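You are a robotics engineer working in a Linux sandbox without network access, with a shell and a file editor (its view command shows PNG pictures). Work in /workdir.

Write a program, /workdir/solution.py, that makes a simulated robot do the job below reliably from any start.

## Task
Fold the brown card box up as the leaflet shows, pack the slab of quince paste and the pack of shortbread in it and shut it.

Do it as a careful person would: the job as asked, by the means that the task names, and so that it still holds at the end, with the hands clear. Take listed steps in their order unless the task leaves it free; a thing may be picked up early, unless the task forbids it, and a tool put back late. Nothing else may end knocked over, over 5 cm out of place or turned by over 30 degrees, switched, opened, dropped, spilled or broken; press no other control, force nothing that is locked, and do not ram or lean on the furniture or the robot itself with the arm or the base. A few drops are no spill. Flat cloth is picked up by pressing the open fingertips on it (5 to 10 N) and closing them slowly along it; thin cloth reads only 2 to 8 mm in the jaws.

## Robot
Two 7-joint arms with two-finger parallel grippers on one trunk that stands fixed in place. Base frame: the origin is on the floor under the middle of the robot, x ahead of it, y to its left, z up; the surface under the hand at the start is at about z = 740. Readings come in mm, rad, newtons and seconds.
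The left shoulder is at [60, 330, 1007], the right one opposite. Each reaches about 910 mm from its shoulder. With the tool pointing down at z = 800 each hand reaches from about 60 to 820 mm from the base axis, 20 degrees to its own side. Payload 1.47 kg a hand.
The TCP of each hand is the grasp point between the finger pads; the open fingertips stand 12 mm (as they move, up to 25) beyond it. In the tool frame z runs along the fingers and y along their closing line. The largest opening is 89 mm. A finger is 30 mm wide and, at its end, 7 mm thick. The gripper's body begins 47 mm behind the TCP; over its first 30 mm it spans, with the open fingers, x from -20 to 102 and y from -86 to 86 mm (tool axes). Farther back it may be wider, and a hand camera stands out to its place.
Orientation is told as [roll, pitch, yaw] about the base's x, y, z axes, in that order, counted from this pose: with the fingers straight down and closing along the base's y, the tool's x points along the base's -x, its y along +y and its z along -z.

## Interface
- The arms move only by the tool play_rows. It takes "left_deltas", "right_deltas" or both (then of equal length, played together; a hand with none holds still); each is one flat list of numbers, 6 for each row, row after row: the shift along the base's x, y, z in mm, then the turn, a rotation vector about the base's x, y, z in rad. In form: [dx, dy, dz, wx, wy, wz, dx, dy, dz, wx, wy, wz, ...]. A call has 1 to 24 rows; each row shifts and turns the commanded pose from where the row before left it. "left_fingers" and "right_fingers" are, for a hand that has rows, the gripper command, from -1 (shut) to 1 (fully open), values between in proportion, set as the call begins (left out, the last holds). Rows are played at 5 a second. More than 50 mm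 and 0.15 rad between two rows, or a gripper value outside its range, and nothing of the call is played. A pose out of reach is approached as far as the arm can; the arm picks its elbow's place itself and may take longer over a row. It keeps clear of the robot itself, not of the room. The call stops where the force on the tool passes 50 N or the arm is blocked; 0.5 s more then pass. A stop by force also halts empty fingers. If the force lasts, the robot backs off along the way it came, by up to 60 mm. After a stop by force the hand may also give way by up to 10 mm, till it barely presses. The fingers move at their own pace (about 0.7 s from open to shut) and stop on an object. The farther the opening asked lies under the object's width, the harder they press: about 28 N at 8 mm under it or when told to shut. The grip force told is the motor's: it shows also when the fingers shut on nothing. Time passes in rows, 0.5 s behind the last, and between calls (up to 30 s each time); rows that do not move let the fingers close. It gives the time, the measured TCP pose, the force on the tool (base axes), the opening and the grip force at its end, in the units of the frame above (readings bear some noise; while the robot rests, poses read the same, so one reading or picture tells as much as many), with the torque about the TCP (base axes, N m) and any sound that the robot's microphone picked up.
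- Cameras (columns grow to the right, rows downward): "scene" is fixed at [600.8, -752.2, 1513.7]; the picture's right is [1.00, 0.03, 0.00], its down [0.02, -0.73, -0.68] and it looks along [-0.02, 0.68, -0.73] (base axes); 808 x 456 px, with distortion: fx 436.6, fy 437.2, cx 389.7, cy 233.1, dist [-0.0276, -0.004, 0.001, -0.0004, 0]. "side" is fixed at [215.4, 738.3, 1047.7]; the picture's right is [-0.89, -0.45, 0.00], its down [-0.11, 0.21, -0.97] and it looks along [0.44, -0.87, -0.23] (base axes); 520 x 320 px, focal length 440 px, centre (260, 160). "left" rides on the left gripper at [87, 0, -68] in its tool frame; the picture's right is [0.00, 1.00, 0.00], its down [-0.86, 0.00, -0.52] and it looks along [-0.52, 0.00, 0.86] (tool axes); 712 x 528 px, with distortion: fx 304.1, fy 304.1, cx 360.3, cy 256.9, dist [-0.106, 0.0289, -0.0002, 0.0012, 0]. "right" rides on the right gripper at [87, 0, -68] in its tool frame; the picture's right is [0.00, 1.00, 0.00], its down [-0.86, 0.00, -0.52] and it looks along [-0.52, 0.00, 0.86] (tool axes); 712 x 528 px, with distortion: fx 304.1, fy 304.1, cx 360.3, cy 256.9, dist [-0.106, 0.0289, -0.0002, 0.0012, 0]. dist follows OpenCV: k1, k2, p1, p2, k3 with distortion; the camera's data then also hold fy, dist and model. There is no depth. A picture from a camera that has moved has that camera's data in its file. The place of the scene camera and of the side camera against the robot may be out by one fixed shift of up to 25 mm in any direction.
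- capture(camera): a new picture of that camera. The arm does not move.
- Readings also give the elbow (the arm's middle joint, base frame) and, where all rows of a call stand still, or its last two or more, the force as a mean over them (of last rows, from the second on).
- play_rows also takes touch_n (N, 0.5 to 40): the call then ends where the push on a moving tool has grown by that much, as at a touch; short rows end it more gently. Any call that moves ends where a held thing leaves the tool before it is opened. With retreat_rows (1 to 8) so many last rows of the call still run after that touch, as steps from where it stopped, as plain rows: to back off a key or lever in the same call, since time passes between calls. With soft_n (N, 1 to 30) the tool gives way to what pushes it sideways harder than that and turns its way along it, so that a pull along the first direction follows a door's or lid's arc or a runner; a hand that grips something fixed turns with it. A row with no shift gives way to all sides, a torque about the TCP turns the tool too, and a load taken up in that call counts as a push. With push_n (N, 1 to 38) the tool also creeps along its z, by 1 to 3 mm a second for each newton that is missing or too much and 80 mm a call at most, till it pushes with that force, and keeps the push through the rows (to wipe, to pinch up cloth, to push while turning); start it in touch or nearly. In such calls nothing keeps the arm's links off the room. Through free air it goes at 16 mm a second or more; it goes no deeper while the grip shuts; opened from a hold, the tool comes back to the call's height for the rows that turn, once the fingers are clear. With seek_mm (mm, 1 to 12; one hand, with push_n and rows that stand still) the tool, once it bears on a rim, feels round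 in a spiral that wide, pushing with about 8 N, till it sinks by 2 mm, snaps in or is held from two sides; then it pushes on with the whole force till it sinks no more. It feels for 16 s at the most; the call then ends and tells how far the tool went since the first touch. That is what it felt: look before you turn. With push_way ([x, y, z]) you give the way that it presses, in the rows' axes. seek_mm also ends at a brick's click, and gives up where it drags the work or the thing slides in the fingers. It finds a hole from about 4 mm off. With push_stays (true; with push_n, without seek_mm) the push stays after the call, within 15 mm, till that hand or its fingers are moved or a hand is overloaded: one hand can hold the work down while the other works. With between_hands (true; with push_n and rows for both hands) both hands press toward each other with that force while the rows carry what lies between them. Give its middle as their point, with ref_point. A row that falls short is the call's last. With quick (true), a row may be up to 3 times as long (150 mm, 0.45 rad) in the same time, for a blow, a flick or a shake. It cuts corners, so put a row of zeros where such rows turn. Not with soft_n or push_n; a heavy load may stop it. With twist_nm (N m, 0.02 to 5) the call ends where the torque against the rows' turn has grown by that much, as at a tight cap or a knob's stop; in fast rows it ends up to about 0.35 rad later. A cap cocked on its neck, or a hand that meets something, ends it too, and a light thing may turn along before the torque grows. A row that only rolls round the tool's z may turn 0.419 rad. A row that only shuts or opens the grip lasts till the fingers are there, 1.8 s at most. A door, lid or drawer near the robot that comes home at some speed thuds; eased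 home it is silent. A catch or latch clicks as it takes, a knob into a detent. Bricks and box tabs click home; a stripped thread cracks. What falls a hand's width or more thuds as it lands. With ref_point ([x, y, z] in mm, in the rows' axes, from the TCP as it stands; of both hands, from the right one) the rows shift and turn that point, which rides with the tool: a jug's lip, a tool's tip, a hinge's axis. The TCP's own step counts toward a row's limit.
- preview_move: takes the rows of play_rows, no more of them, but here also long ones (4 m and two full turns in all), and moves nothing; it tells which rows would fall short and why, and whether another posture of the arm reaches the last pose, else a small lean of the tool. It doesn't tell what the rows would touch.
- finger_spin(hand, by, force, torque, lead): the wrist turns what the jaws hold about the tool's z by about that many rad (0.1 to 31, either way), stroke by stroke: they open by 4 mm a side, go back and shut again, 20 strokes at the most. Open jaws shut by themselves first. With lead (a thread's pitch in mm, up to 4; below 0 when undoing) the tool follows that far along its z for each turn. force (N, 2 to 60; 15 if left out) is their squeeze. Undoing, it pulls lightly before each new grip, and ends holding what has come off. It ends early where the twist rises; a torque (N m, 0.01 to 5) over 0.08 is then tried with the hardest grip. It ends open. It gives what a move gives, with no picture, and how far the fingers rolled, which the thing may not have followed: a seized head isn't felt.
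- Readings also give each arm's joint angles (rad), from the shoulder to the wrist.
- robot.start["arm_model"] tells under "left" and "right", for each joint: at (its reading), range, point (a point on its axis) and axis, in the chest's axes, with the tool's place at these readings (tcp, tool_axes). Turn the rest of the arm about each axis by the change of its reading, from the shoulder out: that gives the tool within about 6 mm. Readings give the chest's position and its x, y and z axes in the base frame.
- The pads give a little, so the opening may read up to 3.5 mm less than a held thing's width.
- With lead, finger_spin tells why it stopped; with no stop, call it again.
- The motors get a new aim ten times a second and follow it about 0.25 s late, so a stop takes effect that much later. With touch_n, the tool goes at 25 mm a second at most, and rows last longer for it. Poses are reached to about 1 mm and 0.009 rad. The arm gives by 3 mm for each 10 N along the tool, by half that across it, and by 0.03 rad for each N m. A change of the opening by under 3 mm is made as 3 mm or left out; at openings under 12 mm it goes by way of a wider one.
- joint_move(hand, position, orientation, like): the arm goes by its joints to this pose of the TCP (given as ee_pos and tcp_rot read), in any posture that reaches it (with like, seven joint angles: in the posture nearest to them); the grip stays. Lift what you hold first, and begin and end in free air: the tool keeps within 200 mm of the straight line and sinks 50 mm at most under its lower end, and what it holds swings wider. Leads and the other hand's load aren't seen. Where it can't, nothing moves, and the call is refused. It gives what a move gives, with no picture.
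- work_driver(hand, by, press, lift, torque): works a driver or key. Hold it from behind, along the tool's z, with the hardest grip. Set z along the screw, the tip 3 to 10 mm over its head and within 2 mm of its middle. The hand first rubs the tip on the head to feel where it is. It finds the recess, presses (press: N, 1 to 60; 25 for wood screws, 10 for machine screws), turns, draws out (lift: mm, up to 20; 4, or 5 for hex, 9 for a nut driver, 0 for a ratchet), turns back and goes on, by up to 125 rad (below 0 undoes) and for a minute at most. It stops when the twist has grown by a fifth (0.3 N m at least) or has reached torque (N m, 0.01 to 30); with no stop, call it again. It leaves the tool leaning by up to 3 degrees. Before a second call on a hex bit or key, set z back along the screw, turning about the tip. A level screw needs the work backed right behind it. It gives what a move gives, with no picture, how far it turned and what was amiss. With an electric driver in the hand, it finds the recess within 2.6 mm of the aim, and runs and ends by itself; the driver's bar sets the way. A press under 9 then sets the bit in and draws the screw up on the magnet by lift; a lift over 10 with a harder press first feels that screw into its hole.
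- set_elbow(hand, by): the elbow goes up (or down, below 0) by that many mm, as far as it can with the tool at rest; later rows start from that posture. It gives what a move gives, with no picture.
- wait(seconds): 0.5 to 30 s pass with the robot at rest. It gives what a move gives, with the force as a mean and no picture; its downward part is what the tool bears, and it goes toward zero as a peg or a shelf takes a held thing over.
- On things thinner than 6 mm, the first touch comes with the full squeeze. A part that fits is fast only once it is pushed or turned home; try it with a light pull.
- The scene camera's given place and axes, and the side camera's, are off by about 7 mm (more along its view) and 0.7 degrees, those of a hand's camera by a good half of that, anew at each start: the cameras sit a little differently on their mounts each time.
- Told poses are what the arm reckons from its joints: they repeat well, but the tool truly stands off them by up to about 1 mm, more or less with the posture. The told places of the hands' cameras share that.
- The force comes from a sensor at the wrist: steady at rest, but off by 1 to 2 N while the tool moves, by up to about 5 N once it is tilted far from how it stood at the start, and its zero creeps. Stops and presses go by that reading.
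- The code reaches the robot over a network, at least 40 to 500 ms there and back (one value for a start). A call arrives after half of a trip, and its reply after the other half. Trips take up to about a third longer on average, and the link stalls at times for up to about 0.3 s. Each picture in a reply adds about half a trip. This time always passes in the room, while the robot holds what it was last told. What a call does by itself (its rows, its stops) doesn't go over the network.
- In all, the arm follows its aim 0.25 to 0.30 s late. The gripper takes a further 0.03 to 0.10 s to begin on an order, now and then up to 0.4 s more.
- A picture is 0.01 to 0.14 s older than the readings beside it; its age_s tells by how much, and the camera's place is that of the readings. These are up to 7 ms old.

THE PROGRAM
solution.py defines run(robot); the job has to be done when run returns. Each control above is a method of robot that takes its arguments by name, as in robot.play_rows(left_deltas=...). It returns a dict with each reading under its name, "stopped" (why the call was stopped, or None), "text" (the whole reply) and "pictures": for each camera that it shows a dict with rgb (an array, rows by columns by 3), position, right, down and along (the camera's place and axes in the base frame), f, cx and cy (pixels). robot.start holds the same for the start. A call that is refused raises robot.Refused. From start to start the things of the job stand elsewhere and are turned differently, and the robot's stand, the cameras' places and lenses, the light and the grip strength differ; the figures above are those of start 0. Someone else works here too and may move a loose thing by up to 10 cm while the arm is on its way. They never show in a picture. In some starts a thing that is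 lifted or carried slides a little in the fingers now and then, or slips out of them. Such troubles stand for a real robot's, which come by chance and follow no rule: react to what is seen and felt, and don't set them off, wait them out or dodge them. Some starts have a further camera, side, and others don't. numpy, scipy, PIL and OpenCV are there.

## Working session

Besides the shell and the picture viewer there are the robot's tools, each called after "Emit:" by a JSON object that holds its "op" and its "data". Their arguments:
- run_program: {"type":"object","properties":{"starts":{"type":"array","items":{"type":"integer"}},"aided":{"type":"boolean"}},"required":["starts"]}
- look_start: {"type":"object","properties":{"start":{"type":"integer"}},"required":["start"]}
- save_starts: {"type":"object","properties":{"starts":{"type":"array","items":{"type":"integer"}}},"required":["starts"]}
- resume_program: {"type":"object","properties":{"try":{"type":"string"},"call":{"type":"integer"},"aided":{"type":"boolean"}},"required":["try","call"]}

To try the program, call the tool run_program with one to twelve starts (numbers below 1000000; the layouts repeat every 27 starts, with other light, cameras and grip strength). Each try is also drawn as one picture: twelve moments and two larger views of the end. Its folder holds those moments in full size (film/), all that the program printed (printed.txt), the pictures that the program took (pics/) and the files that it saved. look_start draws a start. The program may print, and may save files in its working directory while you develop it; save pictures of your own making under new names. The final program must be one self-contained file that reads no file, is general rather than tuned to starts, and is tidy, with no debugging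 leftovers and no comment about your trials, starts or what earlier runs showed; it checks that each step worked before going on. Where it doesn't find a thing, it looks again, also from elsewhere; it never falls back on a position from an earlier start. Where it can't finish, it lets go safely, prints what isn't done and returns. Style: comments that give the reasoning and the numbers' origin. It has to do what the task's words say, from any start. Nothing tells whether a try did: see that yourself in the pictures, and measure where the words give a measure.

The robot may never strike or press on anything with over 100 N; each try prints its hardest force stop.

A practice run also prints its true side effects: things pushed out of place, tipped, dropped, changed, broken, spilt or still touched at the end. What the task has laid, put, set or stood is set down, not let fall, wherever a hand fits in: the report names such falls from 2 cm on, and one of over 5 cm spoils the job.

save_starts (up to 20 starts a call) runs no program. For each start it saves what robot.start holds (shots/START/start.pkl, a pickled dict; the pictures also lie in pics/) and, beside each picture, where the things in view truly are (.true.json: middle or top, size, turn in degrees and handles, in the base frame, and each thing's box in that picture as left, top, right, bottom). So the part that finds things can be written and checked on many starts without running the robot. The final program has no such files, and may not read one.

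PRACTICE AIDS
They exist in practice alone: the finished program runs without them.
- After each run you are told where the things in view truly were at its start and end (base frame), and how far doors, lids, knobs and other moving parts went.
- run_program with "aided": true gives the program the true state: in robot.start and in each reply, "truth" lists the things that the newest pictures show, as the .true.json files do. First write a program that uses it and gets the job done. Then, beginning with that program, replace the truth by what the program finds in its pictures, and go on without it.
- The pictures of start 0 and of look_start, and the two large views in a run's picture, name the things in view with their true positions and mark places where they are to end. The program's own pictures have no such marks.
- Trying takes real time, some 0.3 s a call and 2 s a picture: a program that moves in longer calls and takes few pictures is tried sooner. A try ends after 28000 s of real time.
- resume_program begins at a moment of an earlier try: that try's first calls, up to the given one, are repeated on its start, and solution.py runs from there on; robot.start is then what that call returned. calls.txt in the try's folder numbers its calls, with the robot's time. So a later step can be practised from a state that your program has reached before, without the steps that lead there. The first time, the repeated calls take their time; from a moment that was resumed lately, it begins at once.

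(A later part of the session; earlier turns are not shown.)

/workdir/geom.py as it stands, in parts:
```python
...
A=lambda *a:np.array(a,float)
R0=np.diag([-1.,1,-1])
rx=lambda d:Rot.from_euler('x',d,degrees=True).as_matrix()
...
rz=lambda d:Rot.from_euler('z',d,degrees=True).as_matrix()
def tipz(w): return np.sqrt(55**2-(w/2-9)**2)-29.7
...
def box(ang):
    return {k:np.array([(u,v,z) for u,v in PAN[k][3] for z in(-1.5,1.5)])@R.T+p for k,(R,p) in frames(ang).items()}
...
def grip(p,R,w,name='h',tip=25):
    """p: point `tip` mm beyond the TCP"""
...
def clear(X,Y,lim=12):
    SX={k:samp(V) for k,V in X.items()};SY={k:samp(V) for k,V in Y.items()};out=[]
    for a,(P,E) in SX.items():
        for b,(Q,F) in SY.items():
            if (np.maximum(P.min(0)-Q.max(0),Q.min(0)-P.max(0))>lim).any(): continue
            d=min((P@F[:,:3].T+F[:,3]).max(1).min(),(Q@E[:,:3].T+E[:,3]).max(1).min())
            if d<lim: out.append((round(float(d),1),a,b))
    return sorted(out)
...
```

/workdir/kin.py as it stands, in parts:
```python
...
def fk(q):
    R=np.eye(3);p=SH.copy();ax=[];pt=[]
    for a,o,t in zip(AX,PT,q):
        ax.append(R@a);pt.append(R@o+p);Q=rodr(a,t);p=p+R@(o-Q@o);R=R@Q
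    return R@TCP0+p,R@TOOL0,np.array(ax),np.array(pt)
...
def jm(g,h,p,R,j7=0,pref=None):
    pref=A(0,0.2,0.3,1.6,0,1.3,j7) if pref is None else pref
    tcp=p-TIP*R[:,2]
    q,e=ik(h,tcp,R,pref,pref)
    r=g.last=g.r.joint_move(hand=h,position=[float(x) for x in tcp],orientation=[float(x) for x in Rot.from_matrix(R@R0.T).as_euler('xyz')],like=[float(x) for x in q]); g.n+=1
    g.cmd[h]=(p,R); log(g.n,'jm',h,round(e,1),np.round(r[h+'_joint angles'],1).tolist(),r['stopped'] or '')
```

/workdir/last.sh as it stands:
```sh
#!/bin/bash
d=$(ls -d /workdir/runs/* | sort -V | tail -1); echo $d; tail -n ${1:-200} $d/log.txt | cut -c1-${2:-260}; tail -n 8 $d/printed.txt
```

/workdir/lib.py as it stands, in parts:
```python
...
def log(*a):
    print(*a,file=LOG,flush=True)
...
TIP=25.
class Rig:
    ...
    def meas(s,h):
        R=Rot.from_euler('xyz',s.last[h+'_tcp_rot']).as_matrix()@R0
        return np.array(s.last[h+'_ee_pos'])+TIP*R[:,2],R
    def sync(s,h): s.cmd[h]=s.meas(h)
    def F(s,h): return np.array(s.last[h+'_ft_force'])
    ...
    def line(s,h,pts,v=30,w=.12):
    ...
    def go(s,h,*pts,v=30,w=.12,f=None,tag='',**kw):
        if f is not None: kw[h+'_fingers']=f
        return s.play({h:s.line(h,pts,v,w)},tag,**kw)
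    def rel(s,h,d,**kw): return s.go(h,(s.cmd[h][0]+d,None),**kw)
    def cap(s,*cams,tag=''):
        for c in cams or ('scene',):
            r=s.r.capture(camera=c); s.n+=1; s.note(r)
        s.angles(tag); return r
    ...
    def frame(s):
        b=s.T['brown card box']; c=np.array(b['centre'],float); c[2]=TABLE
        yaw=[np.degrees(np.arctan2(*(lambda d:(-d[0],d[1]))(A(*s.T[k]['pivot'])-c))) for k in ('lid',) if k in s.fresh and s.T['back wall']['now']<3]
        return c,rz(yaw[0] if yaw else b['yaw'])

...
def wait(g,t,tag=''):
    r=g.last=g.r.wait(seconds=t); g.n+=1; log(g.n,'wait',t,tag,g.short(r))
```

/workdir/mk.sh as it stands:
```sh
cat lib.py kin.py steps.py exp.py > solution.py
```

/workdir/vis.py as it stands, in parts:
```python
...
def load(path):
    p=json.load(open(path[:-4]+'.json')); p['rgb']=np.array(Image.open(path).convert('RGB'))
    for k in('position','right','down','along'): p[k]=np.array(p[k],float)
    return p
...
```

Emit:
{"op": "resume_program", "data": {"try": "015_start17", "call": 3, "aided": true}}

```text
start 17: the program ran to its end; ended at 145 s after 38 calls; force stops 0; side effects: treat box is still touched; picture: runs/019_start17/film.png
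truly, at the start (base frame, mm): brown card box middle [559.0, -123.0, 741.0], turned 1.0 degrees; slab of quince paste middle [694.0, -493.0, 748.0], turned 51.0 degrees; brown card box inside top [559.0, -121.0, 743.0], turned 1.0 degrees; pack of shortbread middle [600.0, 328.0, 748.0], turned 31.0 degrees; brown card box left lid wing middle [450.0, 101.0, 741.0], turned to 0.0 degrees (shut 90.0, open 0.0); brown card box lid middle [553.0, 100.0, 741.0], turned to 0.0 degrees (shut 90.0, open 0.0); brown card box left back ear middle [442.0, -14.0, 741.0], turned to 0.0 degrees (shut 90.0, open 0.0); brown card box back wall middle [556.0, -9.0, 741.0], turned to -0.0 degrees (shut 90.0, open 0.0); brown card box lid flap middle [551.0, 204.0, 741.0], turned to 0.0 degrees (shut 90.0, open 0.0); brown card box left front ear middle [448.0, -239.0, 741.0], turned to -0.0 degrees (shut 90.0, open 0.0); brown card box left side middle [445.0, -126.0, 741.0], turned to -0.0 degrees (shut 90.0, open 0.0); brown card box right lid wing middle [657.0, 106.0, 741.0], turned to 0.0 degrees (shut 90.0, open 0.0); brown card box front wall middle [562.0, -237.0, 741.0], turned to -0.0 degrees (shut 90.0, open 0.0); brown card box wall top middle [563.0, -268.0, 741.0], turned to -0.0 degrees (shut 90.0, open 0.0); brown card box right back ear middle [670.0, -8.0, 741.0], turned to 0.0 degrees (shut 90.0, open 0.0); brown card box inner wall middle [564.0, -299.0, 741.0], turned to -0.0 degrees (shut 90.0, open 0.0)
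truly, at the end (base frame, mm): brown card box middle [567.0, -122.0, 741.0], turned 2.0 degrees; slab of quince paste middle [694.0, -493.0, 748.0], turned 51.0 degrees; brown card box inside top [567.0, -120.0, 743.0], turned 2.0 degrees; pack of shortbread middle [600.0, 328.0, 748.0], turned 31.0 degrees; brown card box back wall middle [563.0, -8.0, 742.0], turned to 0.5 degrees (shut 90.0, open 0.0); brown card box right front ear middle [659.0, -232.0, 769.0], turned to 1.5 degrees (shut 90.0, open 0.0); brown card box right side middle [656.0, -119.0, 769.0], turned to 84.3 degrees (shut 90.0, open 0.0); brown card box right back ear middle [653.0, -7.0, 769.0], turned to -1.0 degrees (shut 90.0, open 0.0); brown card box left side middle [453.0, -126.0, 745.0], turned to 8.0 degrees (shut 90.0, open 0.0); brown card box left back ear middle [450.0, -13.0, 746.0], turned to 1.3 degrees (shut 90.0, open 0.0); brown card box front wall middle [571.0, -236.0, 741.0], turned to -0.0 degrees (shut 90.0, open 0.0); brown card box wall top middle [572.0, -267.0, 742.0], turned to 0.3 degrees (shut 90.0, open 0.0); brown card box inner wall middle [573.0, -298.0, 742.0], turned to 1.2 degrees (shut 90.0, open 0.0); brown card box lid middle [559.0, 101.0, 742.0], turned to -0.6 degrees (shut 90.0, open 0.0); brown card box left front ear middle [457.0, -238.0, 745.0], turned to -0.0 degrees (shut 90.0, open 0.0); brown card box left lid wing middle [456.0, 101.0, 742.0], turned to -0.0 degrees (shut 90.0, open 0.0)
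truly, parts that move: brown card box left lid wing turns from 90 (shut) to 0 (open) degrees: 0 at the start, 0 to 0 on the way, -0 at the end; brown card box lid turns from 90 (shut) to 0 (open) degrees: 0 at the start, -0.6 to 0 on the way, -0.6 at the end; brown card box left back ear turns from 90 (shut) to 0 (open) degrees: 0 at the start, 0 to 1.3 on the way, 1.3 at the end; brown card box back wall turns from 90 (shut) to 0 (open) degrees: -0 at the start, -0 to 0.5 on the way, 0.5 at the end; brown card box lid flap turns from 90 (shut) to 0 (open) degrees: 0 at the start, 0 to 0 on the way, 0 at the end; brown card box left front ear turns from 90 (shut) to 0 (open) degrees: -0 at the start, -0 to -0 on the way, -0 at the end; brown card box left side turns from 90 (shut) to 0 (open) degrees: -0 at the start, -0 to 8 on the way, 8 at the end; brown card box right lid wing turns from 90 (shut) to 0 (open) degrees: 0 at the start, 0 to 0 on the way, -0 at the end
```

```bash
cd /workdir && ./last.sh 60
```

```text
/workdir/runs/019_start17
1 jm right 0.0 [-0.0, -0.0, -0.2, 2.0, 0.0, 1.1, 1.4] 
2 jm left 0.0 [0.1, -0.0, -0.1, 2.1, 0.0, 1.1, 1.6] 
   ANG  [559.0, -123.0, 741.0] 1.0 0 {}
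4 | 559 -123 741 y1 t0 
6  l(0 44 9) F(-0 -0 1) w40 TOUCH 
7 hold l(3 43 7) F(-9 8 35) w42  | 561 -124 741 y2 t0 
8 null l(2 42 7) F(-6 4 34) w42  | 561 -125 741 y2 t0 
9 null l(2 42 7) F(-3 1 34) w43  
12 table lF(-3 0 34) r(102 -45 -9) F(-0 -0 1) w89 TOUCH 
13 push lF(-6 2 35) r(93 -47 -5) F(14 -1 0) w89  | 559 -125 741 y1 t0 RS=6
14 lift lF(-6 2 35) r(72 -47 33) F(7 -2 4) w89  | 559 -125 741 y0 t0 RS=52
15 set lF(-5 1 35) r(98 -42 -9) F(-0 -0 3) w89  | 559 -125 741 y0 t0 RS=22
16 fold lF(-6 1 35) r(10 -43 19) F(9 -1 5) w89  | 559 -125 741 y0 t0 RBE=-7 RFE=-7 RS=139
17 wait 12  | 559 -125 741 y0 t0 RBE=-14 RFE=-14 RS=142
18 done lF(-5 1 34) r(60 -43 75) F(-0 -0 0) w89  | 559 -125 741 y0 t0 RS=84
21 table lF(-5 1 35) r(-103 -45 -9) F(-0 0 -0) w89 TOUCH 
22 push lF(-2 -0 34) r(-92 -45 -11) F(-13 -2 5) w89  | 562 -125 741 y1 t0 RS=84
23 lift lF(-0 0 34) r(-58 -45 28) F(-0 0 0) w89  | 567 -124 741 y2 t0 LS=7 RS=84
24 set lF(-0 0 34) r(-104 -45 -5) F(-0 -0 -0) w89  
25 fold lF(1 -1 34) r(-9 -45 18) F(-0 0 0) w89  | 570 -123 741 y3 t0 LS=8 RS=84
26 wait 12  
27 done lF(1 -0 34) r(-67 -45 80) F(-0 0 -0) w89  
30 ear lF(1 -0 34) r(-59 -61 24) F(-0 -0 0) w0  
31 wait 12  
32 done lF(0 -0 35) r(-65 -119 84) F(-0 -0 0) w0  
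35 ear lF(-0 2 34) r(61 -63 28) F(2 -2 3) w0  | 567 -122 741 y2 t0 LS=8 RBE=-6 RFE=-5 RS=137
36 wait 12  
37 done lF(-0 1 33) r(65 -118 85) F(-0 -0 0) w0  | 567 -122 741 y2 t0 LS=8 RFE=2 RS=84
   ANG  [567.0, -122.0, 741.0] 2.0 0 {'inner wall': 1.2, 'lid': -0.6, 'right front ear': 1.5, 'left side': 8.0, 'right side': 84.3, 'back wall': 0.5, 'left back ear': 1.3, 'right back ear': -1.0}
```

```bash
cd /workdir && cat > /tmp/g1.py <<'E'
import sys; sys.path.insert(0,'/workdir')
from geom import *
def cs(a): return np.cos(np.radians(a)),np.sin(np.radians(a))
def holder(v,t,w=40,u=0,psi=270):
    R=rx(-t)@rz(psi)@R0
    drop=15*abs(R[2,0])+(w/2+7)*abs(R[2,1])
    return grip(A(u,v,3+drop)+R[:,2]*(25-tipz(w)),R,w,'l')
for su,psi0 in((1,270),(1,90),(-1,90),(-1,270)):
  for hv,ht in((45,25),(65,25)):
    H=holder(hv,ht); worst=[];wb=[]
    for a in range(0,156,15):
        d=A(-su*cs(a)[1],-cs(a)[0],0); R=rz(psi0-su*a)@R0
        G=grip(A(su*86.6,-83.2,28)+38*d,R,9,'r')
        b=box({'LS':90,'RS':90,('R' if su>0 else 'L')+'FE':max(0,a-10)})
        worst+=[(x[0],a)+x[1:] for x in clear(G,H,40)[:1]]
        wb+=[(x[0],a)+x[1:] for x in clear(G,{k:v for k,v in b.items() if not k.endswith('FE')},15)[:1]]
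    print(su,psi0,hv,ht,sorted(worst)[:1],sorted(wb)[:1])
E
python3 /tmp/g1.py; grep -n "" runs/019_start17/calls.txt | sed -n 17,24p
```

```text
1 270 45 25 [(24.8, 150, 'rblack', 'lblack')] [(-1.8, 150, 'rpad-', 'RS')]
1 270 65 25 [(37.5, 150, 'rblack', 'lblack')] [(-1.8, 150, 'rpad-', 'RS')]
1 90 45 25 [(-7.8, 150, 'rcam', 'lblack')] [(-1.8, 150, 'rpad+', 'RS')]
1 90 65 25 [(7.1, 150, 'rcam', 'lblack')] [(-1.8, 150, 'rpad+', 'RS')]
-1 90 45 25 [(-7.8, 150, 'rcam', 'lblack')] [(-1.8, 150, 'rpad-', 'LS')]
-1 90 65 25 [(7.1, 150, 'rcam', 'lblack')] [(-1.8, 150, 'rpad-', 'LS')]
-1 270 45 25 [(24.8, 150, 'rblack', 'lblack')] [(-1.8, 150, 'rpad+', 'LS')]
-1 270 65 25 [(37.5, 150, 'rblack', 'lblack')] [(-1.8, 150, 'rpad+', 'LS')]
17:17 39.1 s play_rows
18:18 41.4 s play_rows
19:19 46.4 s play_rows
20:20 59.1 s wait
21:21 62.1 s play_rows
22:22 64.1 s play_rows
23:23 65.8 s play_rows
24:24 67.7 s play_rows
```

```bash
cd /workdir && cat > steps.py <<'E'
UP=A(0,0,1)
def locate(g): g.box=g.frame()
def W(g,p,R=None):
    c,B=g.box
    return c+B@A(*p),(None if R is None else B@R)
def opening(w): return w/44.5-1
def pad(p,R,w,side):
    """pose that puts the inner tip edge of one pad (side=+-1 along tool y) at p"""
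    return A(*p)-R@A(0,side*w/2,tipz(w)-TIP),R
def press(g,h,d=0,n=35,rows=4,tag=''):
    g.go(h,*[(g.cmd[h][0]+d,None)]*rows,push_n=n,push_way=[0,0,-1],push_stays=True,tag=tag)
def hold(g,h,p,R,w=0,n=35):
    drop=15*abs(R[2,0])+(w/2+7)*abs(R[2,1])
    at=lambda z:W(g,A(p[0],p[1],3+drop+z)+R[:,2]*(TIP-tipz(w)),R)
    g.go(h,at(80),f=opening(w)); g.go(h,at(7),v=15)
    g.go(h,at(-8),touch_n=3,v=2)
    press(g,h,0,n,6,'hold'); brace(g,h,A(0,0,0),n)
def brace(g,h,f,n=35):
    """f: force wanted on the holder, box axes"""
    for i in range(3):
        e=(g.F(h)-g.box[1]@f)*A(1,1,0)
        if np.linalg.norm(e)<2.5: break
        press(g,h,e*.9,n,tag='brace')
    locate(g)
def free(g,h,d,**kw):
    g.sync(h); g.rel(h,d,**kw); g.sync(h)
def unhold(g,h,z=90):
    brace(g,h,A(0,0,0)); free(g,h,A(0,0,z),v=20)
def prise(g,h,o,n,L,R,N=15,top=36):
    side=np.sign(R[:,1]@n)
    P=lambda d,z:W(g,*pad(o+d*n+z*UP,R,89,side))
    g.go(h,P(L+7,80),f=1)
    for attempt in range(3):
        nw=g.box[1]@n
        g.go(h,P(L+7,30),P(L+7,5),v=15)
        g.go(h,P(L+7,-3),touch_n=2,v=1,tag='table')
        g.go(h,*[g.cmd[h]]*7,push_n=N,push_way=list(-nw),tag='push')
        p0=g.cmd[h][0]
        g.go(h,*[(p0-nw*L*(1-cs(a)[0])+UP*L*cs(a)[1],None) for a in np.linspace(0,top,19)[1:]],push_n=N,push_way=list(-nw),tag='lift')
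        ok=g.F(h)@nw>3
        locate(g); free(g,h,nw*25+UP*(0 if ok else 15),tag='free')
        if ok: return True
def panel(g,h,holder,hinge,out,L,psi,top,r=42,dwell=12,tilt=4,N=15):
    """lift a flat panel by its edge with the outer pad, fold it to `top` degrees"""
    n=A(*out,0); o=A(*hinge,0)
    R=Rot.from_rotvec(np.radians(tilt)*np.cross(UP,n)).as_matrix()@rz(psi)@R0; side=np.sign(R[:,1]@n)
    P=lambda d,z:W(g,*pad(o+d*n+z*UP,R,89,side))
    arc=lambda a,r,dz=0:P(r*cs(a)[0]+1.5*cs(a)[1],1.5+r*cs(a)[1]-1.5*cs(a)[0]+dz)
    brace(g,holder,-7*n)
    prise(g,h,o,n,L,R,N)
    brace(g,holder,-2*n)
    g.go(h,P(L+8,30),P(L+8,2),v=10,tag='set')
    g.go(h,*[arc(a,L-2,-10) for a in range(12,46,4)],P(.43*L,.58*L),P(.25*L,r-2),*[arc(b,r) for b in np.linspace(90,top,7)],v=7,tag='fold')
    wait(g,dwell)
    g.go(h,*[arc(b,r) for b in np.linspace(top,85,5)],P(25,r),P(25,90),v=12,tag='done')
    locate(g)
def ear(g,h,su,sv,psi,top,z=28,r=38,dwell=12):
    def P(a,dz=0):
        return W(g,A(su*86.6,sv*83.2,z+dz)+r*A(-su*cs(a)[1],sv*cs(a)[0],0),rz(psi+su*sv*a)@R0)
    g.go(h,P(0,60),f=opening(45)); g.go(h,P(0),v=15)
    g.go(h,P(0),f=opening(9),tag='fork')
    g.go(h,*[P(a) for a in np.linspace(0,top,22)],tag='ear')
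    wait(g,dwell)
    g.go(h,*[P(a) for a in np.linspace(top,85,9)],tag='back')
    g.go(h,P(85),P(85),P(85,60),f=opening(25),v=20,tag='done')
    locate(g)
E
cat > exp.py <<'E'
def run(robot):
    g=Rig(robot); locate(g)
    panel(g,'right','left',(-86.6,-45),(-1,0),55,90,143)
    unhold(g,'left'); hold(g,'left',(0,100),rx(-15)@rz(270)@R0,40,35)
    ear(g,'right',-1,-1,90,150)
    ear(g,'right',1,-1,270,150)
    g.cap('side')
E
sh mk.sh
```

```text
(no output)
```

Emit:
{"op": "resume_program", "data": {"try": "019_start17", "call": 21, "aided": true}}

```text
start 17: the program ran to its end; ended at 188 s after 39 calls; force stops 0; side effects: treat box back is still touched; picture: runs/020_start17/film.png
truly, at the start (base frame, mm): brown card box middle [559.0, -123.0, 741.0], turned 1.0 degrees; slab of quince paste middle [694.0, -493.0, 748.0], turned 51.0 degrees; brown card box inside top [559.0, -121.0, 743.0], turned 1.0 degrees; pack of shortbread middle [600.0, 328.0, 748.0], turned 31.0 degrees; brown card box left lid wing middle [450.0, 101.0, 741.0], turned to 0.0 degrees (shut 90.0, open 0.0); brown card box lid middle [553.0, 100.0, 741.0], turned to 0.0 degrees (shut 90.0, open 0.0); brown card box left back ear middle [442.0, -14.0, 741.0], turned to 0.0 degrees (shut 90.0, open 0.0); brown card box back wall middle [556.0, -9.0, 741.0], turned to -0.0 degrees (shut 90.0, open 0.0); brown card box lid flap middle [551.0, 204.0, 741.0], turned to 0.0 degrees (shut 90.0, open 0.0); brown card box left front ear middle [448.0, -239.0, 741.0], turned to -0.0 degrees (shut 90.0, open 0.0); brown card box left side middle [445.0, -126.0, 741.0], turned to -0.0 degrees (shut 90.0, open 0.0); brown card box right lid wing middle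 [657.0, 106.0, 741.0], turned to 0.0 degrees (shut 90.0, open 0.0); brown card box front wall middle [562.0, -237.0, 741.0], turned to -0.0 degrees (shut 90.0, open 0.0); brown card box wall top middle [563.0, -268.0, 741.0], turned to -0.0 degrees (shut 90.0, open 0.0); brown card box right back ear middle [670.0, -8.0, 741.0], turned to 0.0 degrees (shut 90.0, open 0.0); brown card box inner wall middle [564.0, -299.0, 741.0], turned to -0.0 degrees (shut 90.0, open 0.0)
truly, at the end (base frame, mm): brown card box middle [553.0, -122.0, 741.0], turned 1.0 degrees; slab of quince paste middle [694.0, -493.0, 748.0], turned 51.0 degrees; brown card box inside top [553.0, -121.0, 743.0], turned 1.0 degrees; pack of shortbread middle [600.0, 328.0, 748.0], turned 31.0 degrees; brown card box back wall middle [551.0, -8.0, 741.0], turned to 0.1 degrees (shut 90.0, open 0.0); brown card box right front ear middle [617.0, -207.0, 774.0], turned to 85.4 degrees (shut 90.0, open 0.0); brown card box right back ear middle [642.0, -8.0, 768.0], turned to -0.6 degrees (shut 90.0, open 0.0); brown card box left back ear middle [459.0, -12.0, 768.0], turned to -0.9 degrees (shut 90.0, open 0.0); brown card box front wall middle [555.0, -237.0, 742.0], turned to 0.1 degrees (shut 90.0, open 0.0); brown card box lid middle [549.0, 101.0, 742.0], turned to 0.3 degrees (shut 90.0, open 0.0); brown card box right side middle [644.0, -120.0, 769.0], turned to 80.4 degrees (shut 90.0, open 0.0); brown card box wall top middle [556.0, -267.0, 742.0], turned to -0.1 degrees (shut 90.0, open 0.0); brown card box left front ear middle [492.0, -209.0, 774.0], turned to 85.5 degrees (shut 90.0, open 0.0); brown card box left side middle [461.0, -124.0, 769.0], turned to 79.2 degrees (shut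 90.0, open 0.0); brown card box inner wall middle [557.0, -298.0, 742.0], turned to -0.0 degrees (shut 90.0, open 0.0); brown card box right lid wing middle [652.0, 106.0, 742.0], turned to 0.1 degrees (shut 90.0, open 0.0)
truly, parts that move: brown card box left lid wing turns from 90 (shut) to 0 (open) degrees: 0 at the start, 0 to 0 on the way, 0 at the end; brown card box lid turns from 90 (shut) to 0 (open) degrees: 0 at the start, -0.4 to 0.3 on the way, 0.3 at the end; brown card box left back ear turns from 90 (shut) to 0 (open) degrees: 0 at the start, -3.9 to 0.5 on the way, -0.9 at the end; brown card box back wall turns from 90 (shut) to 0 (open) degrees: -0 at the start, -0 to 0.4 on the way, 0.1 at the end; brown card box lid flap turns from 90 (shut) to 0 (open) degrees: 0 at the start, 0 to 0 on the way, 0 at the end; brown card box left front ear turns from 90 (shut) to 0 (open) degrees: -0 at the start, -3.9 to 143.5 on the way, 85.5 at the end; brown card box left side turns from 90 (shut) to 0 (open) degrees: -0 at the start, -0 to 136.6 on the way, 79.2 at the end; brown card box right lid wing turns from 90 (shut) to 0 (open) degrees: 0 at the start, 0 to 0.1 on the way, 0.1 at the end
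```

```bash
cd /workdir && ./last.sh 60
```

```text
/workdir/runs/020_start17
1 brace l(-3 43 7) F(4 -3 35) w44  | 559 -125 741 y0 t0 RS=84
2 brace l(-3 43 6) F(5 -0 35) w44  
4 | 558 -125 741 y0 t0 RS=84
5 table lF(5 -0 35) r(-103 -44 -9) F(-0 0 0) w89 TOUCH 
6 push lF(5 -1 34) r(-96 -44 -11) F(-15 -1 6) w89  | 559 -125 741 y0 t0 RS=84
7 lift lF(7 -1 34) r(-84 -45 20) F(-13 -2 4) w89  | 560 -125 741 y1 t0 LS=34 RS=84
8 free lF(7 -1 34) r(-102 -43 23) F(-0 -0 0) w89  | 560 -125 741 y1 t0 LS=11 RS=84
9 brace l(-2 44 6) F(-1 3 37) w43  
10 brace l(-3 44 6) F(4 -1 35) w43  
11 brace l(-3 44 6) F(1 1 35) w43  
12 set lF(1 1 35) r(-104 -45 -8) F(-0 -0 0) w89  
13 fold lF(2 1 35) r(-10 -45 21) F(-5 -0 3) w89  | 561 -125 741 y1 t0 LBE=-2 LFE=-2 LS=136 RS=84
14 wait 12  | 561 -125 741 y1 t0 LBE=-4 LFE=-4 LS=137 RS=84
15 done lF(2 1 35) r(-67 -45 81) F(-1 -0 -0) w89  | 561 -125 741 y1 t0 LS=81 RS=84
16  l(-17 50 44) F(0 0 -0) w39 STOP row 4 (left hand): the held thing left the tool; the commanded pose i | 551 -121 741 y1 t0 LS=81 RS=84
17 + l(-3 44 96) F(0 -1 0) w39  
20  l(0 100 6) F(0 -0 0) w40 TOUCH 
21 hold l(4 98 5) F(-10 6 35) w43  | 553 -122 741 y1 t0 LS=81 RS=84
22 brace l(1 98 4) F(-1 -1 34) w43  
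25 fork lF(-2 -1 36) r(-86 -121 29) F(-1 -0 0) w8  | 553 -122 741 y1 t0 LFE=5 LS=84 RS=84
26 ear lF(-2 -1 36) r(-49 -89 28) F(-1 -1 0) w8  | 553 -122 741 y1 t0 LFE=80 LS=87 RS=84
27 ear lF(-2 -1 36) r(-67 -49 28) F(-0 2 -1) w10  | 553 -122 742 y1 t0 LFE=144 LS=80 RS=84
28 wait 12  
29 back lF(-2 -1 36) r(-48 -86 28) F(-0 -0 0) w8  | 553 -122 741 y1 t0 LFE=86 LS=79 RS=84
30 done lF(-2 -1 34) r(-49 -86 88) F(-1 -0 -0) w24  
31 | 553 -122 741 y1 t0 LFE?86 LS=79 RS=84
32 | 553 -122 741 y1 t0 LFE=86 LS=79 RS=84
33 fork lF(-2 -1 35) r(87 -121 28) F(0 -0 0) w9  | 553 -122 741 y1 t0 LFE=86 LS=79 RFE=4 RS=85
34 ear lF(-2 -1 35) r(49 -89 28) F(-0 -0 -0) w9  | 553 -122 741 y1 t0 LFE=86 LS=79 RFE=79 RS=88
35 ear lF(-2 -1 35) r(67 -49 28) F(-1 0 -0) w10  | 553 -122 742 y1 t0 LFE=86 LS=79 RFE=143 RS=81
36 wait 12  | 553 -122 741 y1 t0 LFE=86 LS=79 RFE=143 RS=81
37 back lF(-2 -1 35) r(49 -86 28) F(-0 1 -0) w9  | 553 -122 741 y1 t0 LFE=86 LS=79 RFE=85 RS=80
38 done lF(-2 -1 35) r(48 -87 88) F(-1 -0 0) w25  
   ANG  [553.0, -122.0, 741.0] 1.0 0 {'right side': 80.4, 'right front ear': 85.4, 'right back ear': -0.6, 'left side': 79.2, 'left back ear': -0.9, 'left front ear': 85.5}
```

```bash
cd /workdir
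cat > /tmp/g1.py <<'E'
import sys; sys.path.insert(0,'/workdir')
from geom import *
def cs(a): return np.cos(np.radians(a)),np.sin(np.radians(a))
def holder(v,t,w=40,u=0,psi=270):
    R=rx(-t)@rz(psi)@R0
    drop=15*abs(R[2,0])+(w/2+7)*abs(R[2,1])
    return grip(A(u,v,3+drop)+R[:,2]*(25-tipz(w)),R,w,'l')
def pad(p,R,w,side): return A(*p)-R@A(0,side*w/2,tipz(w)-25),R
b0={'LS':85,'RS':85,'LFE':85,'RFE':85,'LBE':85,'RBE':85}
for hv,ht,hw in((45,25,0),(45,25,20),(55,25,0),(55,20,0),(60,30,0)):
    H=holder(hv,ht,hw); print(hv,ht,hw,clear(H,box(b0),10)[1:4])
    for nm,p,t,w in(('crease',(0,-105,12),4,89),('crease60',(0,-105,12),4,60),('up',(0,-88,42),4,89),('up70',(0,-88,42),10,70),('down',(0,-88,20),0,40)):
        R=rx(t)@rz(180)@R0; side=np.sign(R[:,1]@A(0,-1,0))
        G=grip(*pad(p,R,w,side),w,'r')
        print('   ',nm,clear(G,H,60)[:1],clear(G,{k:v for k,v in box(b0).items() if k not in('FW','WT','IW','base')},20)[:1])
E
python3 /tmp/g1.py
```

```text
45 25 0 [(0.0, 'lpad-', 'base'), (5.5, 'lfing+', 'RBE'), (5.5, 'lfing-', 'LBE')]
    crease [(19.6, 'rinner-', 'lpad+')] [(14.9, 'rpad+', 'LFE')]
    crease60 [(34.4, 'rknuck-', 'lblack')] [(14.9, 'rpad+', 'LFE')]
    up [(-2.9, 'rknuck-', 'lblack')] [(15.0, 'rpad+', 'LFE')]
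    up70 [(15.6, 'rknuck-', 'lblack')] [(15.0, 'rpad+', 'LFE')]
    down [(30.0, 'rknuck-', 'lblack')] [(13.3, 'rpad+', 'LFE')]
45 25 20 [(0.0, 'lpad-', 'base'), (4.0, 'lfing+', 'RBE'), (4.0, 'lfing-', 'LBE')]
    crease [(19.6, 'rinner-', 'lpad+')] [(14.9, 'rpad+', 'LFE')]
    crease60 [(35.2, 'rknuck-', 'lblack')] [(14.9, 'rpad+', 'LFE')]
    up [(-2.5, 'rknuck-', 'lblack')] [(15.0, 'rpad+', 'LFE')]
    up70 [(15.3, 'rknuck-', 'lblack')] [(15.0, 'rpad+', 'LFE')]
    down [(30.3, 'rknuck-', 'lblack')] [(13.3, 'rpad+', 'LFE')]
55 25 0 [(0.0, 'lpad-', 'base'), (3.2, 'lfing+', 'RBE'), (3.2, 'lfing-', 'LBE')]
    crease [(22.5, 'rinner-', 'lpad+')] [(14.9, 'rpad+', 'LFE')]
    crease60 [(39.5, 'rknuck-', 'lblack')] [(14.9, 'rpad+', 'LFE')]
    up [(5.4, 'rknuck-', 'lblack')] [(15.0, 'rpad+', 'LFE')]
    up70 [(23.8, 'rknuck-', 'lblack')] [(15.0, 'rpad+', 'LFE')]
    down [(35.6, 'rknuck-', 'lblack')] [(13.3, 'rpad+', 'LFE')]
55 20 0 [(0.0, 'lpad-', 'base'), (3.6, 'lfing+', 'RBE'), (3.6, 'lfing-', 'LBE')]
    crease [(21.9, 'rinner-', 'lpad+')] [(14.9, 'rpad+', 'LFE')]
    crease60 [(31.0, 'rknuck-', 'lblack')] [(14.9, 'rpad+', 'LFE')]
    up [(-3.3, 'rknuck-', 'lblack')] [(15.0, 'rpad+', 'LFE')]
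    up70 [(15.6, 'rknuck-', 'lblack')] [(15.0, 'rpad+', 'LFE')]
    down [(27.9, 'rknuck-', 'lblack')] [(13.3, 'rpad+', 'LFE')]
60 30 0 [(-0.0, 'lpad-', 'base'), (3.5, 'lfing+', 'RBE'), (3.5, 'lfing-', 'LBE')]
    crease [(24.8, 'rinner-', 'lpad+')] [(14.9, 'rpad+', 'LFE')]
    crease60 [(51.7, 'rknuck-', 'lblack')] [(14.9, 'rpad+', 'LFE')]
    up [(16.6, 'rknuck-', 'lblack')] [(15.0, 'rpad+', 'LFE')]
    up70 [(37.5, 'rknuck-', 'lblack')] [(15.0, 'rpad+', 'LFE')]
    down [(46.9, 'rknuck-', 'lblack')] [(13.3, 'rpad+', 'LFE')]
```

```bash
cd /workdir && cat > exp.py <<'E'
def run(robot):
    g=Rig(robot); g.dec=1; D=[]
    g.box=(A(0,0,740),np.eye(3))
    def rec(h): return dict(p=g.meas(h)[0].tolist(),R=g.meas(h)[1].tolist(),F=g.F(h).tolist(),M=g.last[h+'_moment'],q=g.last[h+'_joint angles'],cmd=g.cmd[h][0].tolist())
    h='right'
    for p,R,d in(((470,-400),rz(90),(0,0)),((470,-400),rz(90),(8,8)),((560,-400),rx(25)@rz(90),(0,0)),((740,-330),rz(90),(0,0)),((740,-330),rz(90),(-8,-8)),((740,-330),rx(20)@rz(180),(-12,8))):
        R=R@R0; P=lambda z:(A(*p,740+z+15*abs(R[2,0])+7*abs(R[2,1])),R)
        g.go(h,P(90),f=-1); g.go(h,P(7),v=15); g.go(h,P(-8),touch_n=3,v=2,tag='t')
        a=rec(h)
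        press(g,h,0,30,8,'hold'); b=rec(h)
        press(g,h,A(*d,0),30,6,'lat'); c=rec(h)
        r=g.last=robot.play_rows(right_deltas=[0,0,5,0,0,0]*10+[0]*12); log(r['stopped']); g.sync(h)
        D.append((a,b,c,rec(h),r['stopped']))
    json.dump(D,open('comp.json','w'))
E
sh mk.sh
```

```text
(no output)
```

Emit:
{"op": "resume_program", "data": {"try": "015_start17", "call": 2, "aided": true}}

```text
start 17: the program ran to its end; ended at 91 s after 36 calls; force stops 0; side effects: none; picture: runs/021_start17/film.png
truly, at the start (base frame, mm): brown card box middle [559.0, -123.0, 741.0], turned 1.0 degrees; slab of quince paste middle [694.0, -493.0, 748.0], turned 51.0 degrees; brown card box inside top [559.0, -121.0, 743.0], turned 1.0 degrees; pack of shortbread middle [600.0, 328.0, 748.0], turned 31.0 degrees; brown card box left lid wing middle [450.0, 101.0, 741.0], turned to 0.0 degrees (shut 90.0, open 0.0); brown card box lid middle [553.0, 100.0, 741.0], turned to 0.0 degrees (shut 90.0, open 0.0); brown card box left back ear middle [442.0, -14.0, 741.0], turned to 0.0 degrees (shut 90.0, open 0.0); brown card box back wall middle [556.0, -9.0, 741.0], turned to -0.0 degrees (shut 90.0, open 0.0); brown card box lid flap middle [551.0, 204.0, 741.0], turned to 0.0 degrees (shut 90.0, open 0.0); brown card box left front ear middle [448.0, -239.0, 741.0], turned to -0.0 degrees (shut 90.0, open 0.0); brown card box left side middle [445.0, -126.0, 741.0], turned to -0.0 degrees (shut 90.0, open 0.0); brown card box right lid wing middle [657.0, 106.0, 741.0], turned to 0.0 degrees (shut 90.0, open 0.0); brown card box front wall middle [562.0, -237.0, 741.0], turned to -0.0 degrees (shut 90.0, open 0.0); brown card box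 wall top middle [563.0, -268.0, 741.0], turned to -0.0 degrees (shut 90.0, open 0.0); brown card box right back ear middle [670.0, -8.0, 741.0], turned to 0.0 degrees (shut 90.0, open 0.0); brown card box inner wall middle [564.0, -299.0, 741.0], turned to -0.0 degrees (shut 90.0, open 0.0)
truly, at the end (base frame, mm): brown card box middle [559.0, -123.0, 741.0], turned 1.0 degrees; slab of quince paste middle [694.0, -493.0, 748.0], turned 51.0 degrees; brown card box inside top [559.0, -121.0, 743.0], turned 1.0 degrees; pack of shortbread middle [600.0, 328.0, 748.0], turned 31.0 degrees; brown card box right front ear middle [676.0, -233.0, 741.0], turned to -0.0 degrees (shut 90.0, open 0.0); brown card box inner wall middle [564.0, -299.0, 741.0], turned to -0.0 degrees (shut 90.0, open 0.0); brown card box wall top middle [563.0, -268.0, 741.0], turned to -0.0 degrees (shut 90.0, open 0.0); brown card box front wall middle [562.0, -237.0, 741.0], turned to -0.0 degrees (shut 90.0, open 0.0); brown card box right side middle [673.0, -120.0, 741.0], turned to -0.0 degrees (shut 90.0, open 0.0); brown card box lid flap middle [551.0, 204.0, 741.0], turned to 0.0 degrees (shut 90.0, open 0.0); brown card box left front ear middle [448.0, -239.0, 741.0], turned to -0.0 degrees (shut 90.0, open 0.0); brown card box lid middle [553.0, 100.0, 741.0], turned to 0.0 degrees (shut 90.0, open 0.0); brown card box right back ear middle [670.0, -8.0, 741.0], turned to 0.0 degrees (shut 90.0, open 0.0); brown card box left lid wing middle [450.0, 101.0, 741.0], turned to 0.0 degrees (shut 90.0, open 0.0); brown card box right lid wing middle [657.0, 106.0, 741.0], turned to 0.0 degrees (shut 90.0, open 0.0); brown card box left side middle [445.0, -126.0, 741.0], turned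 to -0.0 degrees (shut 90.0, open 0.0)
truly, parts that move: brown card box left lid wing turns from 90 (shut) to 0 (open) degrees: 0 at the start, 0 to 0 on the way, 0 at the end; brown card box lid turns from 90 (shut) to 0 (open) degrees: 0 at the start, 0 to 0 on the way, 0 at the end; brown card box left back ear turns from 90 (shut) to 0 (open) degrees: 0 at the start, 0 to 0 on the way, 0 at the end; brown card box back wall turns from 90 (shut) to 0 (open) degrees: -0 at the start, -0 to -0 on the way, -0 at the end; brown card box lid flap turns from 90 (shut) to 0 (open) degrees: 0 at the start, 0 to 0 on the way, 0 at the end; brown card box left front ear turns from 90 (shut) to 0 (open) degrees: -0 at the start, -0 to -0 on the way, -0 at the end; brown card box left side turns from 90 (shut) to 0 (open) degrees: -0 at the start, -0 to -0 on the way, -0 at the end; brown card box right lid wing turns from 90 (shut) to 0 (open) degrees: 0 at the start, 0 to 0 on the way, 0 at the end
```

```bash
cd /workdir && ./last.sh 60; python3 - <<'E'
import json,glob,numpy as np
np.set_printoptions(precision=1,suppress=True)
D=json.load(open(sorted(glob.glob('runs/*'))[-1]+'/comp.json'))
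for a,b,c,e,s in D:
    print(np.array(c['F']),np.array(c['M']),'off',np.array(e['p'])-[0,0,50]-c['p'],'cmd',np.array(e['p'])-[0,0,50]-c['cmd'],np.round(c['q'],1))
E
```

```text
/workdir/runs/021_start17
1 | 559 -123 741 y1 t0 
3 t r(469.6 -400.3 -0.8) F(-0.1 0.1 0.3) w0 TOUCH 
4 hold r(469.7 -400.3 -0.9) F(-13.3 2.0 30.9) w0  
5 lat r(469.8 -400.3 -0.9) F(-12.6 1.9 29.0) w0  
None
8 t r(470.2 -399.7 -0.8) F(-0.7 -0.2 0.6) w0 TOUCH 
9 hold r(470.5 -399.7 -0.9) F(-13.7 1.9 30.9) w0  
10 lat r(476.7 -397.1 -0.7) F(-15.5 -6.4 30.7) w0  
None
13 t r(560.0 -400.3 5.3) F(-1.1 -0.6 1.5) w0 TOUCH 
14 hold r(560.0 -400.3 5.1) F(-13.8 2.5 29.2) w0  
15 lat r(560.0 -400.3 5.1) F(-13.8 2.4 29.1) w0  
None
18 t r(739.6 -330.6 -1.0) F(-0.4 0.1 0.8) w0 TOUCH 
19 hold r(742.1 -330.3 -0.9) F(-16.2 0.0 30.3) w0  
20 lat r(742.1 -330.3 -0.9) F(-15.6 0.0 29.0) w0  
None
23 t r(740.1 -330.2 -0.8) F(-0.4 0.0 0.5) w0 TOUCH 
24 hold r(742.5 -330.1 -1.2) F(-15.8 0.1 30.3) w0  
25 lat r(742.2 -329.9 -1.0) F(-2.9 7.7 30.6) w0  
None
28 t r(740.6 -329.8 0.6) F(-1.2 -0.3 0.8) w0 TOUCH 
29 hold r(741.2 -329.9 0.3) F(-18.3 -0.3 30.3) w0  
30 lat r(740.8 -329.7 0.5) F(3.2 -6.7 30.3) w0  
None
[-12.6   1.9  29. ] [-0.   0.3  0. ] off [ -0.7   0.  -12.6] cmd [ -0.5   0.  -12.7] [-0.   0.2 -0.1  2.4  0.1  0.5  1.4]
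[-15.5  -6.4  30.7] [0.  0.2 0.1] off [  1.    5.2 -12.9] cmd [ -0.5  -0.2 -12.8] [-0.   0.2 -0.1  2.4  0.1  0.5  1.4]
[-13.8   2.4  29.1] [-0.   0.2 -0.1] off [ -0.2  -0.5 -12.7] cmd [ -0.2  -0.5 -12.9] [-0.2  0.5 -0.1  1.9  0.6  0.9  0.8]
[-15.6   0.   29. ] [-0.   0.4 -0. ] off [ -2.5  -0.  -21.1] cmd [ -0.1   0.3 -21. ] [ 0.1  1.  -0.2  1.1  0.2  1.   1.5]
[-2.9  7.7 30.6] [-0.1  0.1 -0.1] off [ -9.8  -7.8 -27. ] cmd [  0.3   0.4 -27.2] [ 0.1  1.  -0.2  1.2  0.2  1.   1.5]
[ 3.2 -6.7 30.3] [0.  0.2 0. ] off [-12.8   7.4 -27.9] cmd [ -0.6  -0.5 -28.1] [-0.3  1.   0.2  1.1  0.2  1.  -0.2]
```

```bash
cd /workdir && cat > /tmp/fitc.py <<'E'
import json,glob,numpy as np
from scipy.optimize import nnls
from scipy.spatial.transform import Rotation as Rot
A=lambda *a:np.array(a,float); TIP=25; R0=np.diag([-1.,1,-1])
exec(open('/workdir/kin.py').read())
np.set_printoptions(precision=2,suppress=True)
D=json.load(open('/workdir/runs/021_start17/comp.json'))
X=[];Y=[]
for a,b,c,e,s in D:
    x,R,ax,pt=fk(c['q']); p=x+25*R[:,2]
    J=np.cross(ax,p-pt).T; F=np.array(c['F'])
    X.append(J*(J.T@F)); Y.append(-(np.array(e['p'])-[0,0,50]-c['p']))
X=np.vstack(X);Y=np.concatenate(Y)
k,r=nnls(X,Y); print(k*1e6,r); print((X@k-Y).reshape(-1,3))
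G=np.array([[1,1,0,0,0,0,0],[0,0,1,1,1,0,0],[0,0,0,0,0,1,1]]).T
k,r=nnls(X@G,Y); print(k*1e6,r); print((X@G@k-Y).reshape(-1,3))
E
python3 /tmp/fitc.py
```

```text
[1.32e+00 1.97e+00 1.43e+00 0.00e+00 0.00e+00 3.63e+00 6.80e+30] 11.012632274894807
[[ 2.37 -0.15 -5.99]
 [ 3.43  0.38 -6.01]
 [ 1.48  2.66 -1.14]
 [ 3.7  -0.42 -0.8 ]
 [ 2.22  0.39  0.19]
 [ 1.13  0.08  0.43]]
[1.95 0.   4.19] 11.780730108034716
[[ 2.36  0.07 -6.12]
 [ 3.43  2.49 -6.24]
 [ 2.32  1.29 -1.82]
 [ 3.33  1.1  -1.23]
 [ 2.45  0.23  0.25]
 [ 1.43 -2.57  0.12]]
```

```bash
cd /workdir && cat >> /tmp/fitc.py <<'E'
E=[]
for a,b,c,e,s in D:
    x,R,ax,pt=fk(c['q']); F=np.array(c['F']); z=R[:,2]
    E.append(np.c_[z*(z@F),F-z*(z@F)])
E=np.vstack(E)
for G in(np.eye(7)[:,:6],np.array([[1,1,0,0,0,0,0],[0,0,1,1,1,0,0],[0,0,0,0,0,1,1]]).T,np.array([[1,1,1.5,1.5,1.5,1.9,1.9]]).T):
    M=np.c_[X@G*1e-6,E]; k,r=nnls(M,Y); print(k,r); print((M@k-Y).reshape(-1,3).T)
E
python3 /tmp/fitc.py | tail -14
```

```text
 [ 2.45  0.23  0.25]
 [ 1.43 -2.57  0.12]]
[0.7  0.97 1.53 0.93 1.77 2.45 0.29 0.14] 1.3495625521990207
[[-0.21  0.23 -0.05  0.06  0.13 -0.02]
 [-0.07  0.07 -0.25 -0.52 -0.06 -0.13]
 [-0.37 -0.1   0.99 -0.4  -0.18  0.14]]
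[0.87 1.17 1.33 0.3  0.19] 1.7023176604690329
[[-0.4  -0.03  0.04  0.07  0.17 -0.06]
 [-0.04  0.16 -0.63 -0.17  0.38 -0.8 ]
 [-0.35 -0.11  0.96 -0.58 -0.26  0.05]]
[0.82 0.31 0.18] 1.7469098015826505
[[-0.4  -0.03 -0.05  0.04  0.3   0.15]
 [-0.05  0.18 -0.67 -0.22  0.24 -0.85]
 [-0.23  0.02  0.89 -0.7  -0.33  0.02]]
```

```bash
cd /workdir
cat >> kin.py <<'E'
def comp(g,h):
    x,R,ax,pt=fk(g.last[h+'_joint angles']); z=R[:,2]; J=np.cross(ax,x+20*z-pt).T
    C=.82e-6*(J*A(1,1,1.5,1.5,1.5,1.9,1.9))@J.T+.17*np.eye(3)+.13*np.outer(z,z)
    return C if h=='right' else MIR@C@MIR
def loaded(g,h):
    g.cmd[h]=(g.meas(h)[0]-comp(g,h)@g.F(h),g.cmd[h][1])
E
cat > steps.py <<'E'
UP=A(0,0,1)
def unit(a): return a/np.linalg.norm(a)
def locate(g): g.box=g.frame()
def W(g,p,R=None):
    c,B=g.box
    return c+B@A(*p),(None if R is None else B@R)
def opening(w): return w/44.5-1
def pad(p,R,w,side):
    """pose that puts the inner tip edge of one pad (side=+-1 along tool y) at p"""
    return A(*p)-R@A(0,side*w/2,tipz(w)-TIP),R
def load(g,h,F,rows=7,**kw):
    """build up force F on the tool (world axes)"""
    way=-unit(comp(g,h)@F)
    g.go(h,*[g.cmd[h]]*rows,push_n=float(-F@way),push_way=list(way),**kw); loaded(g,h)
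def hold(g,h,p,R,w=0,n=36):
    drop=15*abs(R[2,0])+(w/2+7)*abs(R[2,1])
    at=lambda z:W(g,A(p[0],p[1],3+drop+z)+R[:,2]*(TIP-tipz(w)),R)
    g.go(h,at(90),f=opening(w)); g.go(h,at(7),v=15)
    g.go(h,at(-8),touch_n=3,v=2)
    load(g,h,n*UP,push_stays=True,tag='hold'); locate(g)
def brace(g,h,f,n=36):
    """f: force wanted on the holder, box axes"""
    for i in range(2):
        e=(g.F(h)-g.box[1]@f)*A(1,1,0)
        if np.linalg.norm(e)<2.5: break
        g.go(h,*[(g.cmd[h][0]+comp(g,h)@e,None)]*4,push_n=n,push_way=[0,0,-1],push_stays=True,tag='brace')
    locate(g)
def free(g,h,d,v=15,tag='free',**kw):
    """unload, then move by d"""
    loaded(g,h); p=g.meas(h)[0]
    g.go(h,*g.line(h,[(p,None)],8),(p+d,None),v=v,tag=tag,**kw); g.sync(h)
def unhold(g,h,z=90): free(g,h,A(0,0,z)); locate(g)
def lean(n,tilt,psi): return Rot.from_rotvec(np.radians(tilt)*np.cross(UP,n)).as_matrix()@rz(psi)@R0
def prise(g,h,o,n,L,R,N=15,top=36,gap=0):
    side=np.sign(R[:,1]@n)
    P=lambda d,z:W(g,*pad(o+d*n+z*UP,R,89,side))
    g.go(h,P(L+7+gap,90),f=1)
    for attempt in range(3):
        nw=g.box[1]@n
        g.go(h,P(L+7+gap,30),P(L+7+gap,5),v=15)
        g.go(h,P(L+7+gap,-3),touch_n=2,v=1,tag='table')
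        if attempt==0 or 1:
            g.go(h,*[g.cmd[h]]*5,push_n=4,push_way=list(-nw),tag='edge'); loaded(g,h)
        load(g,h,N*nw,5,tag='push')
        p0=g.cmd[h][0]
        g.go(h,*[(p0-nw*L*(1-cs(a)[0])+UP*L*cs(a)[1],None) for a in np.linspace(0,top,19)[1:]],push_n=N,push_way=list(-nw),tag='lift')
        ok=g.F(h)@nw>3
        locate(g); free(g,h,nw*20+UP*(0 if ok else 15))
        if ok: return True
def panel(g,h,holder,hinge,out,L,psi,top,r=42,dwell=12,tilt=4,N=15):
    """lift a flat panel by its edge with the outer pad, fold it to `top` degrees"""
    n=A(*out,0); o=A(*hinge,0)
    R=lean(n,tilt,psi); side=np.sign(R[:,1]@n)
    P=lambda d,z:W(g,*pad(o+d*n+z*UP,R,89,side))
    arc=lambda a,r,dz=0:P(r*cs(a)[0]+1.5*cs(a)[1],1.5+r*cs(a)[1]-1.5*cs(a)[0]+dz)
    brace(g,holder,-7*n)
    prise(g,h,o,n,L,R,N)
    brace(g,holder,-2*n)
    g.go(h,P(L+8,30),P(L+8,2),v=10,tag='set')
    g.go(h,*[arc(a,L-2,-10) for a in range(12,46,4)],P(.43*L,.58*L),P(.25*L,r-2),arc(90,r),v=7,tag='fold')
    g.go(h,*[arc(b,r) for b in np.linspace(90,top,9)],v=7,tag='over')
    wait(g,dwell)
    g.go(h,*[arc(b,r) for b in np.linspace(top,85,5)],P(25,r),P(25,100),v=12,tag='done')
    locate(g)
def ear(g,h,su,sv,psi,top,z=28,r=38,dwell=12):
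    def P(a,dz=0):
        return W(g,A(su*86.6,sv*83.2,z+dz)+r*A(-su*cs(a)[1],sv*cs(a)[0],0),rz(psi+su*sv*a)@R0)
    g.go(h,P(0,60),f=opening(45)); g.go(h,P(0),v=15)
    g.go(h,P(0),f=opening(9))
    g.go(h,*[P(a) for a in np.linspace(0,top,22)],tag='ear')
    wait(g,dwell)
    g.go(h,*[P(a) for a in np.linspace(top,85,9)])
    g.go(h,P(85),P(85),P(85,60),f=opening(25),v=20,tag='done')
    locate(g)
E
cat > exp.py <<'E'
def run(robot):
    g=Rig(robot)
    jm(g,'right',A(520,-420,950),rz(90)@R0,1.7); jm(g,'left',A(520,330,950),rz(270)@R0,1.7)
    g.cap('scene','side'); locate(g)
    hold(g,'left',(0,45),rx(-25)@rz(270)@R0,40)
    panel(g,'right','left',(86.6,-45),(1,0),55,90,150)
    panel(g,'right','left',(-86.6,-45),(-1,0),55,90,155)
    unhold(g,'left'); hold(g,'left',(0,235),rx(-25)@rz(270)@R0,40,25)
    ear(g,'right',-1,-1,90,150)
    ear(g,'right',1,-1,270,150)
    ear(g,'right',1,1,90,160)
    ear(g,'right',-1,1,270,160)
    g.go('right',W(g,(0,-200,150),rz(180)@R0))
    unhold(g,'left'); hold(g,'left',(0,50),rx(-28)@rz(270)@R0,0)
    g.cap('side','scene')
    panel(g,'right','left',(0,-146),(0,-1),54,180,172,r=40,N=12)
    g.cap('side')
E
sh mk.sh
```

```text
(no output)
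```

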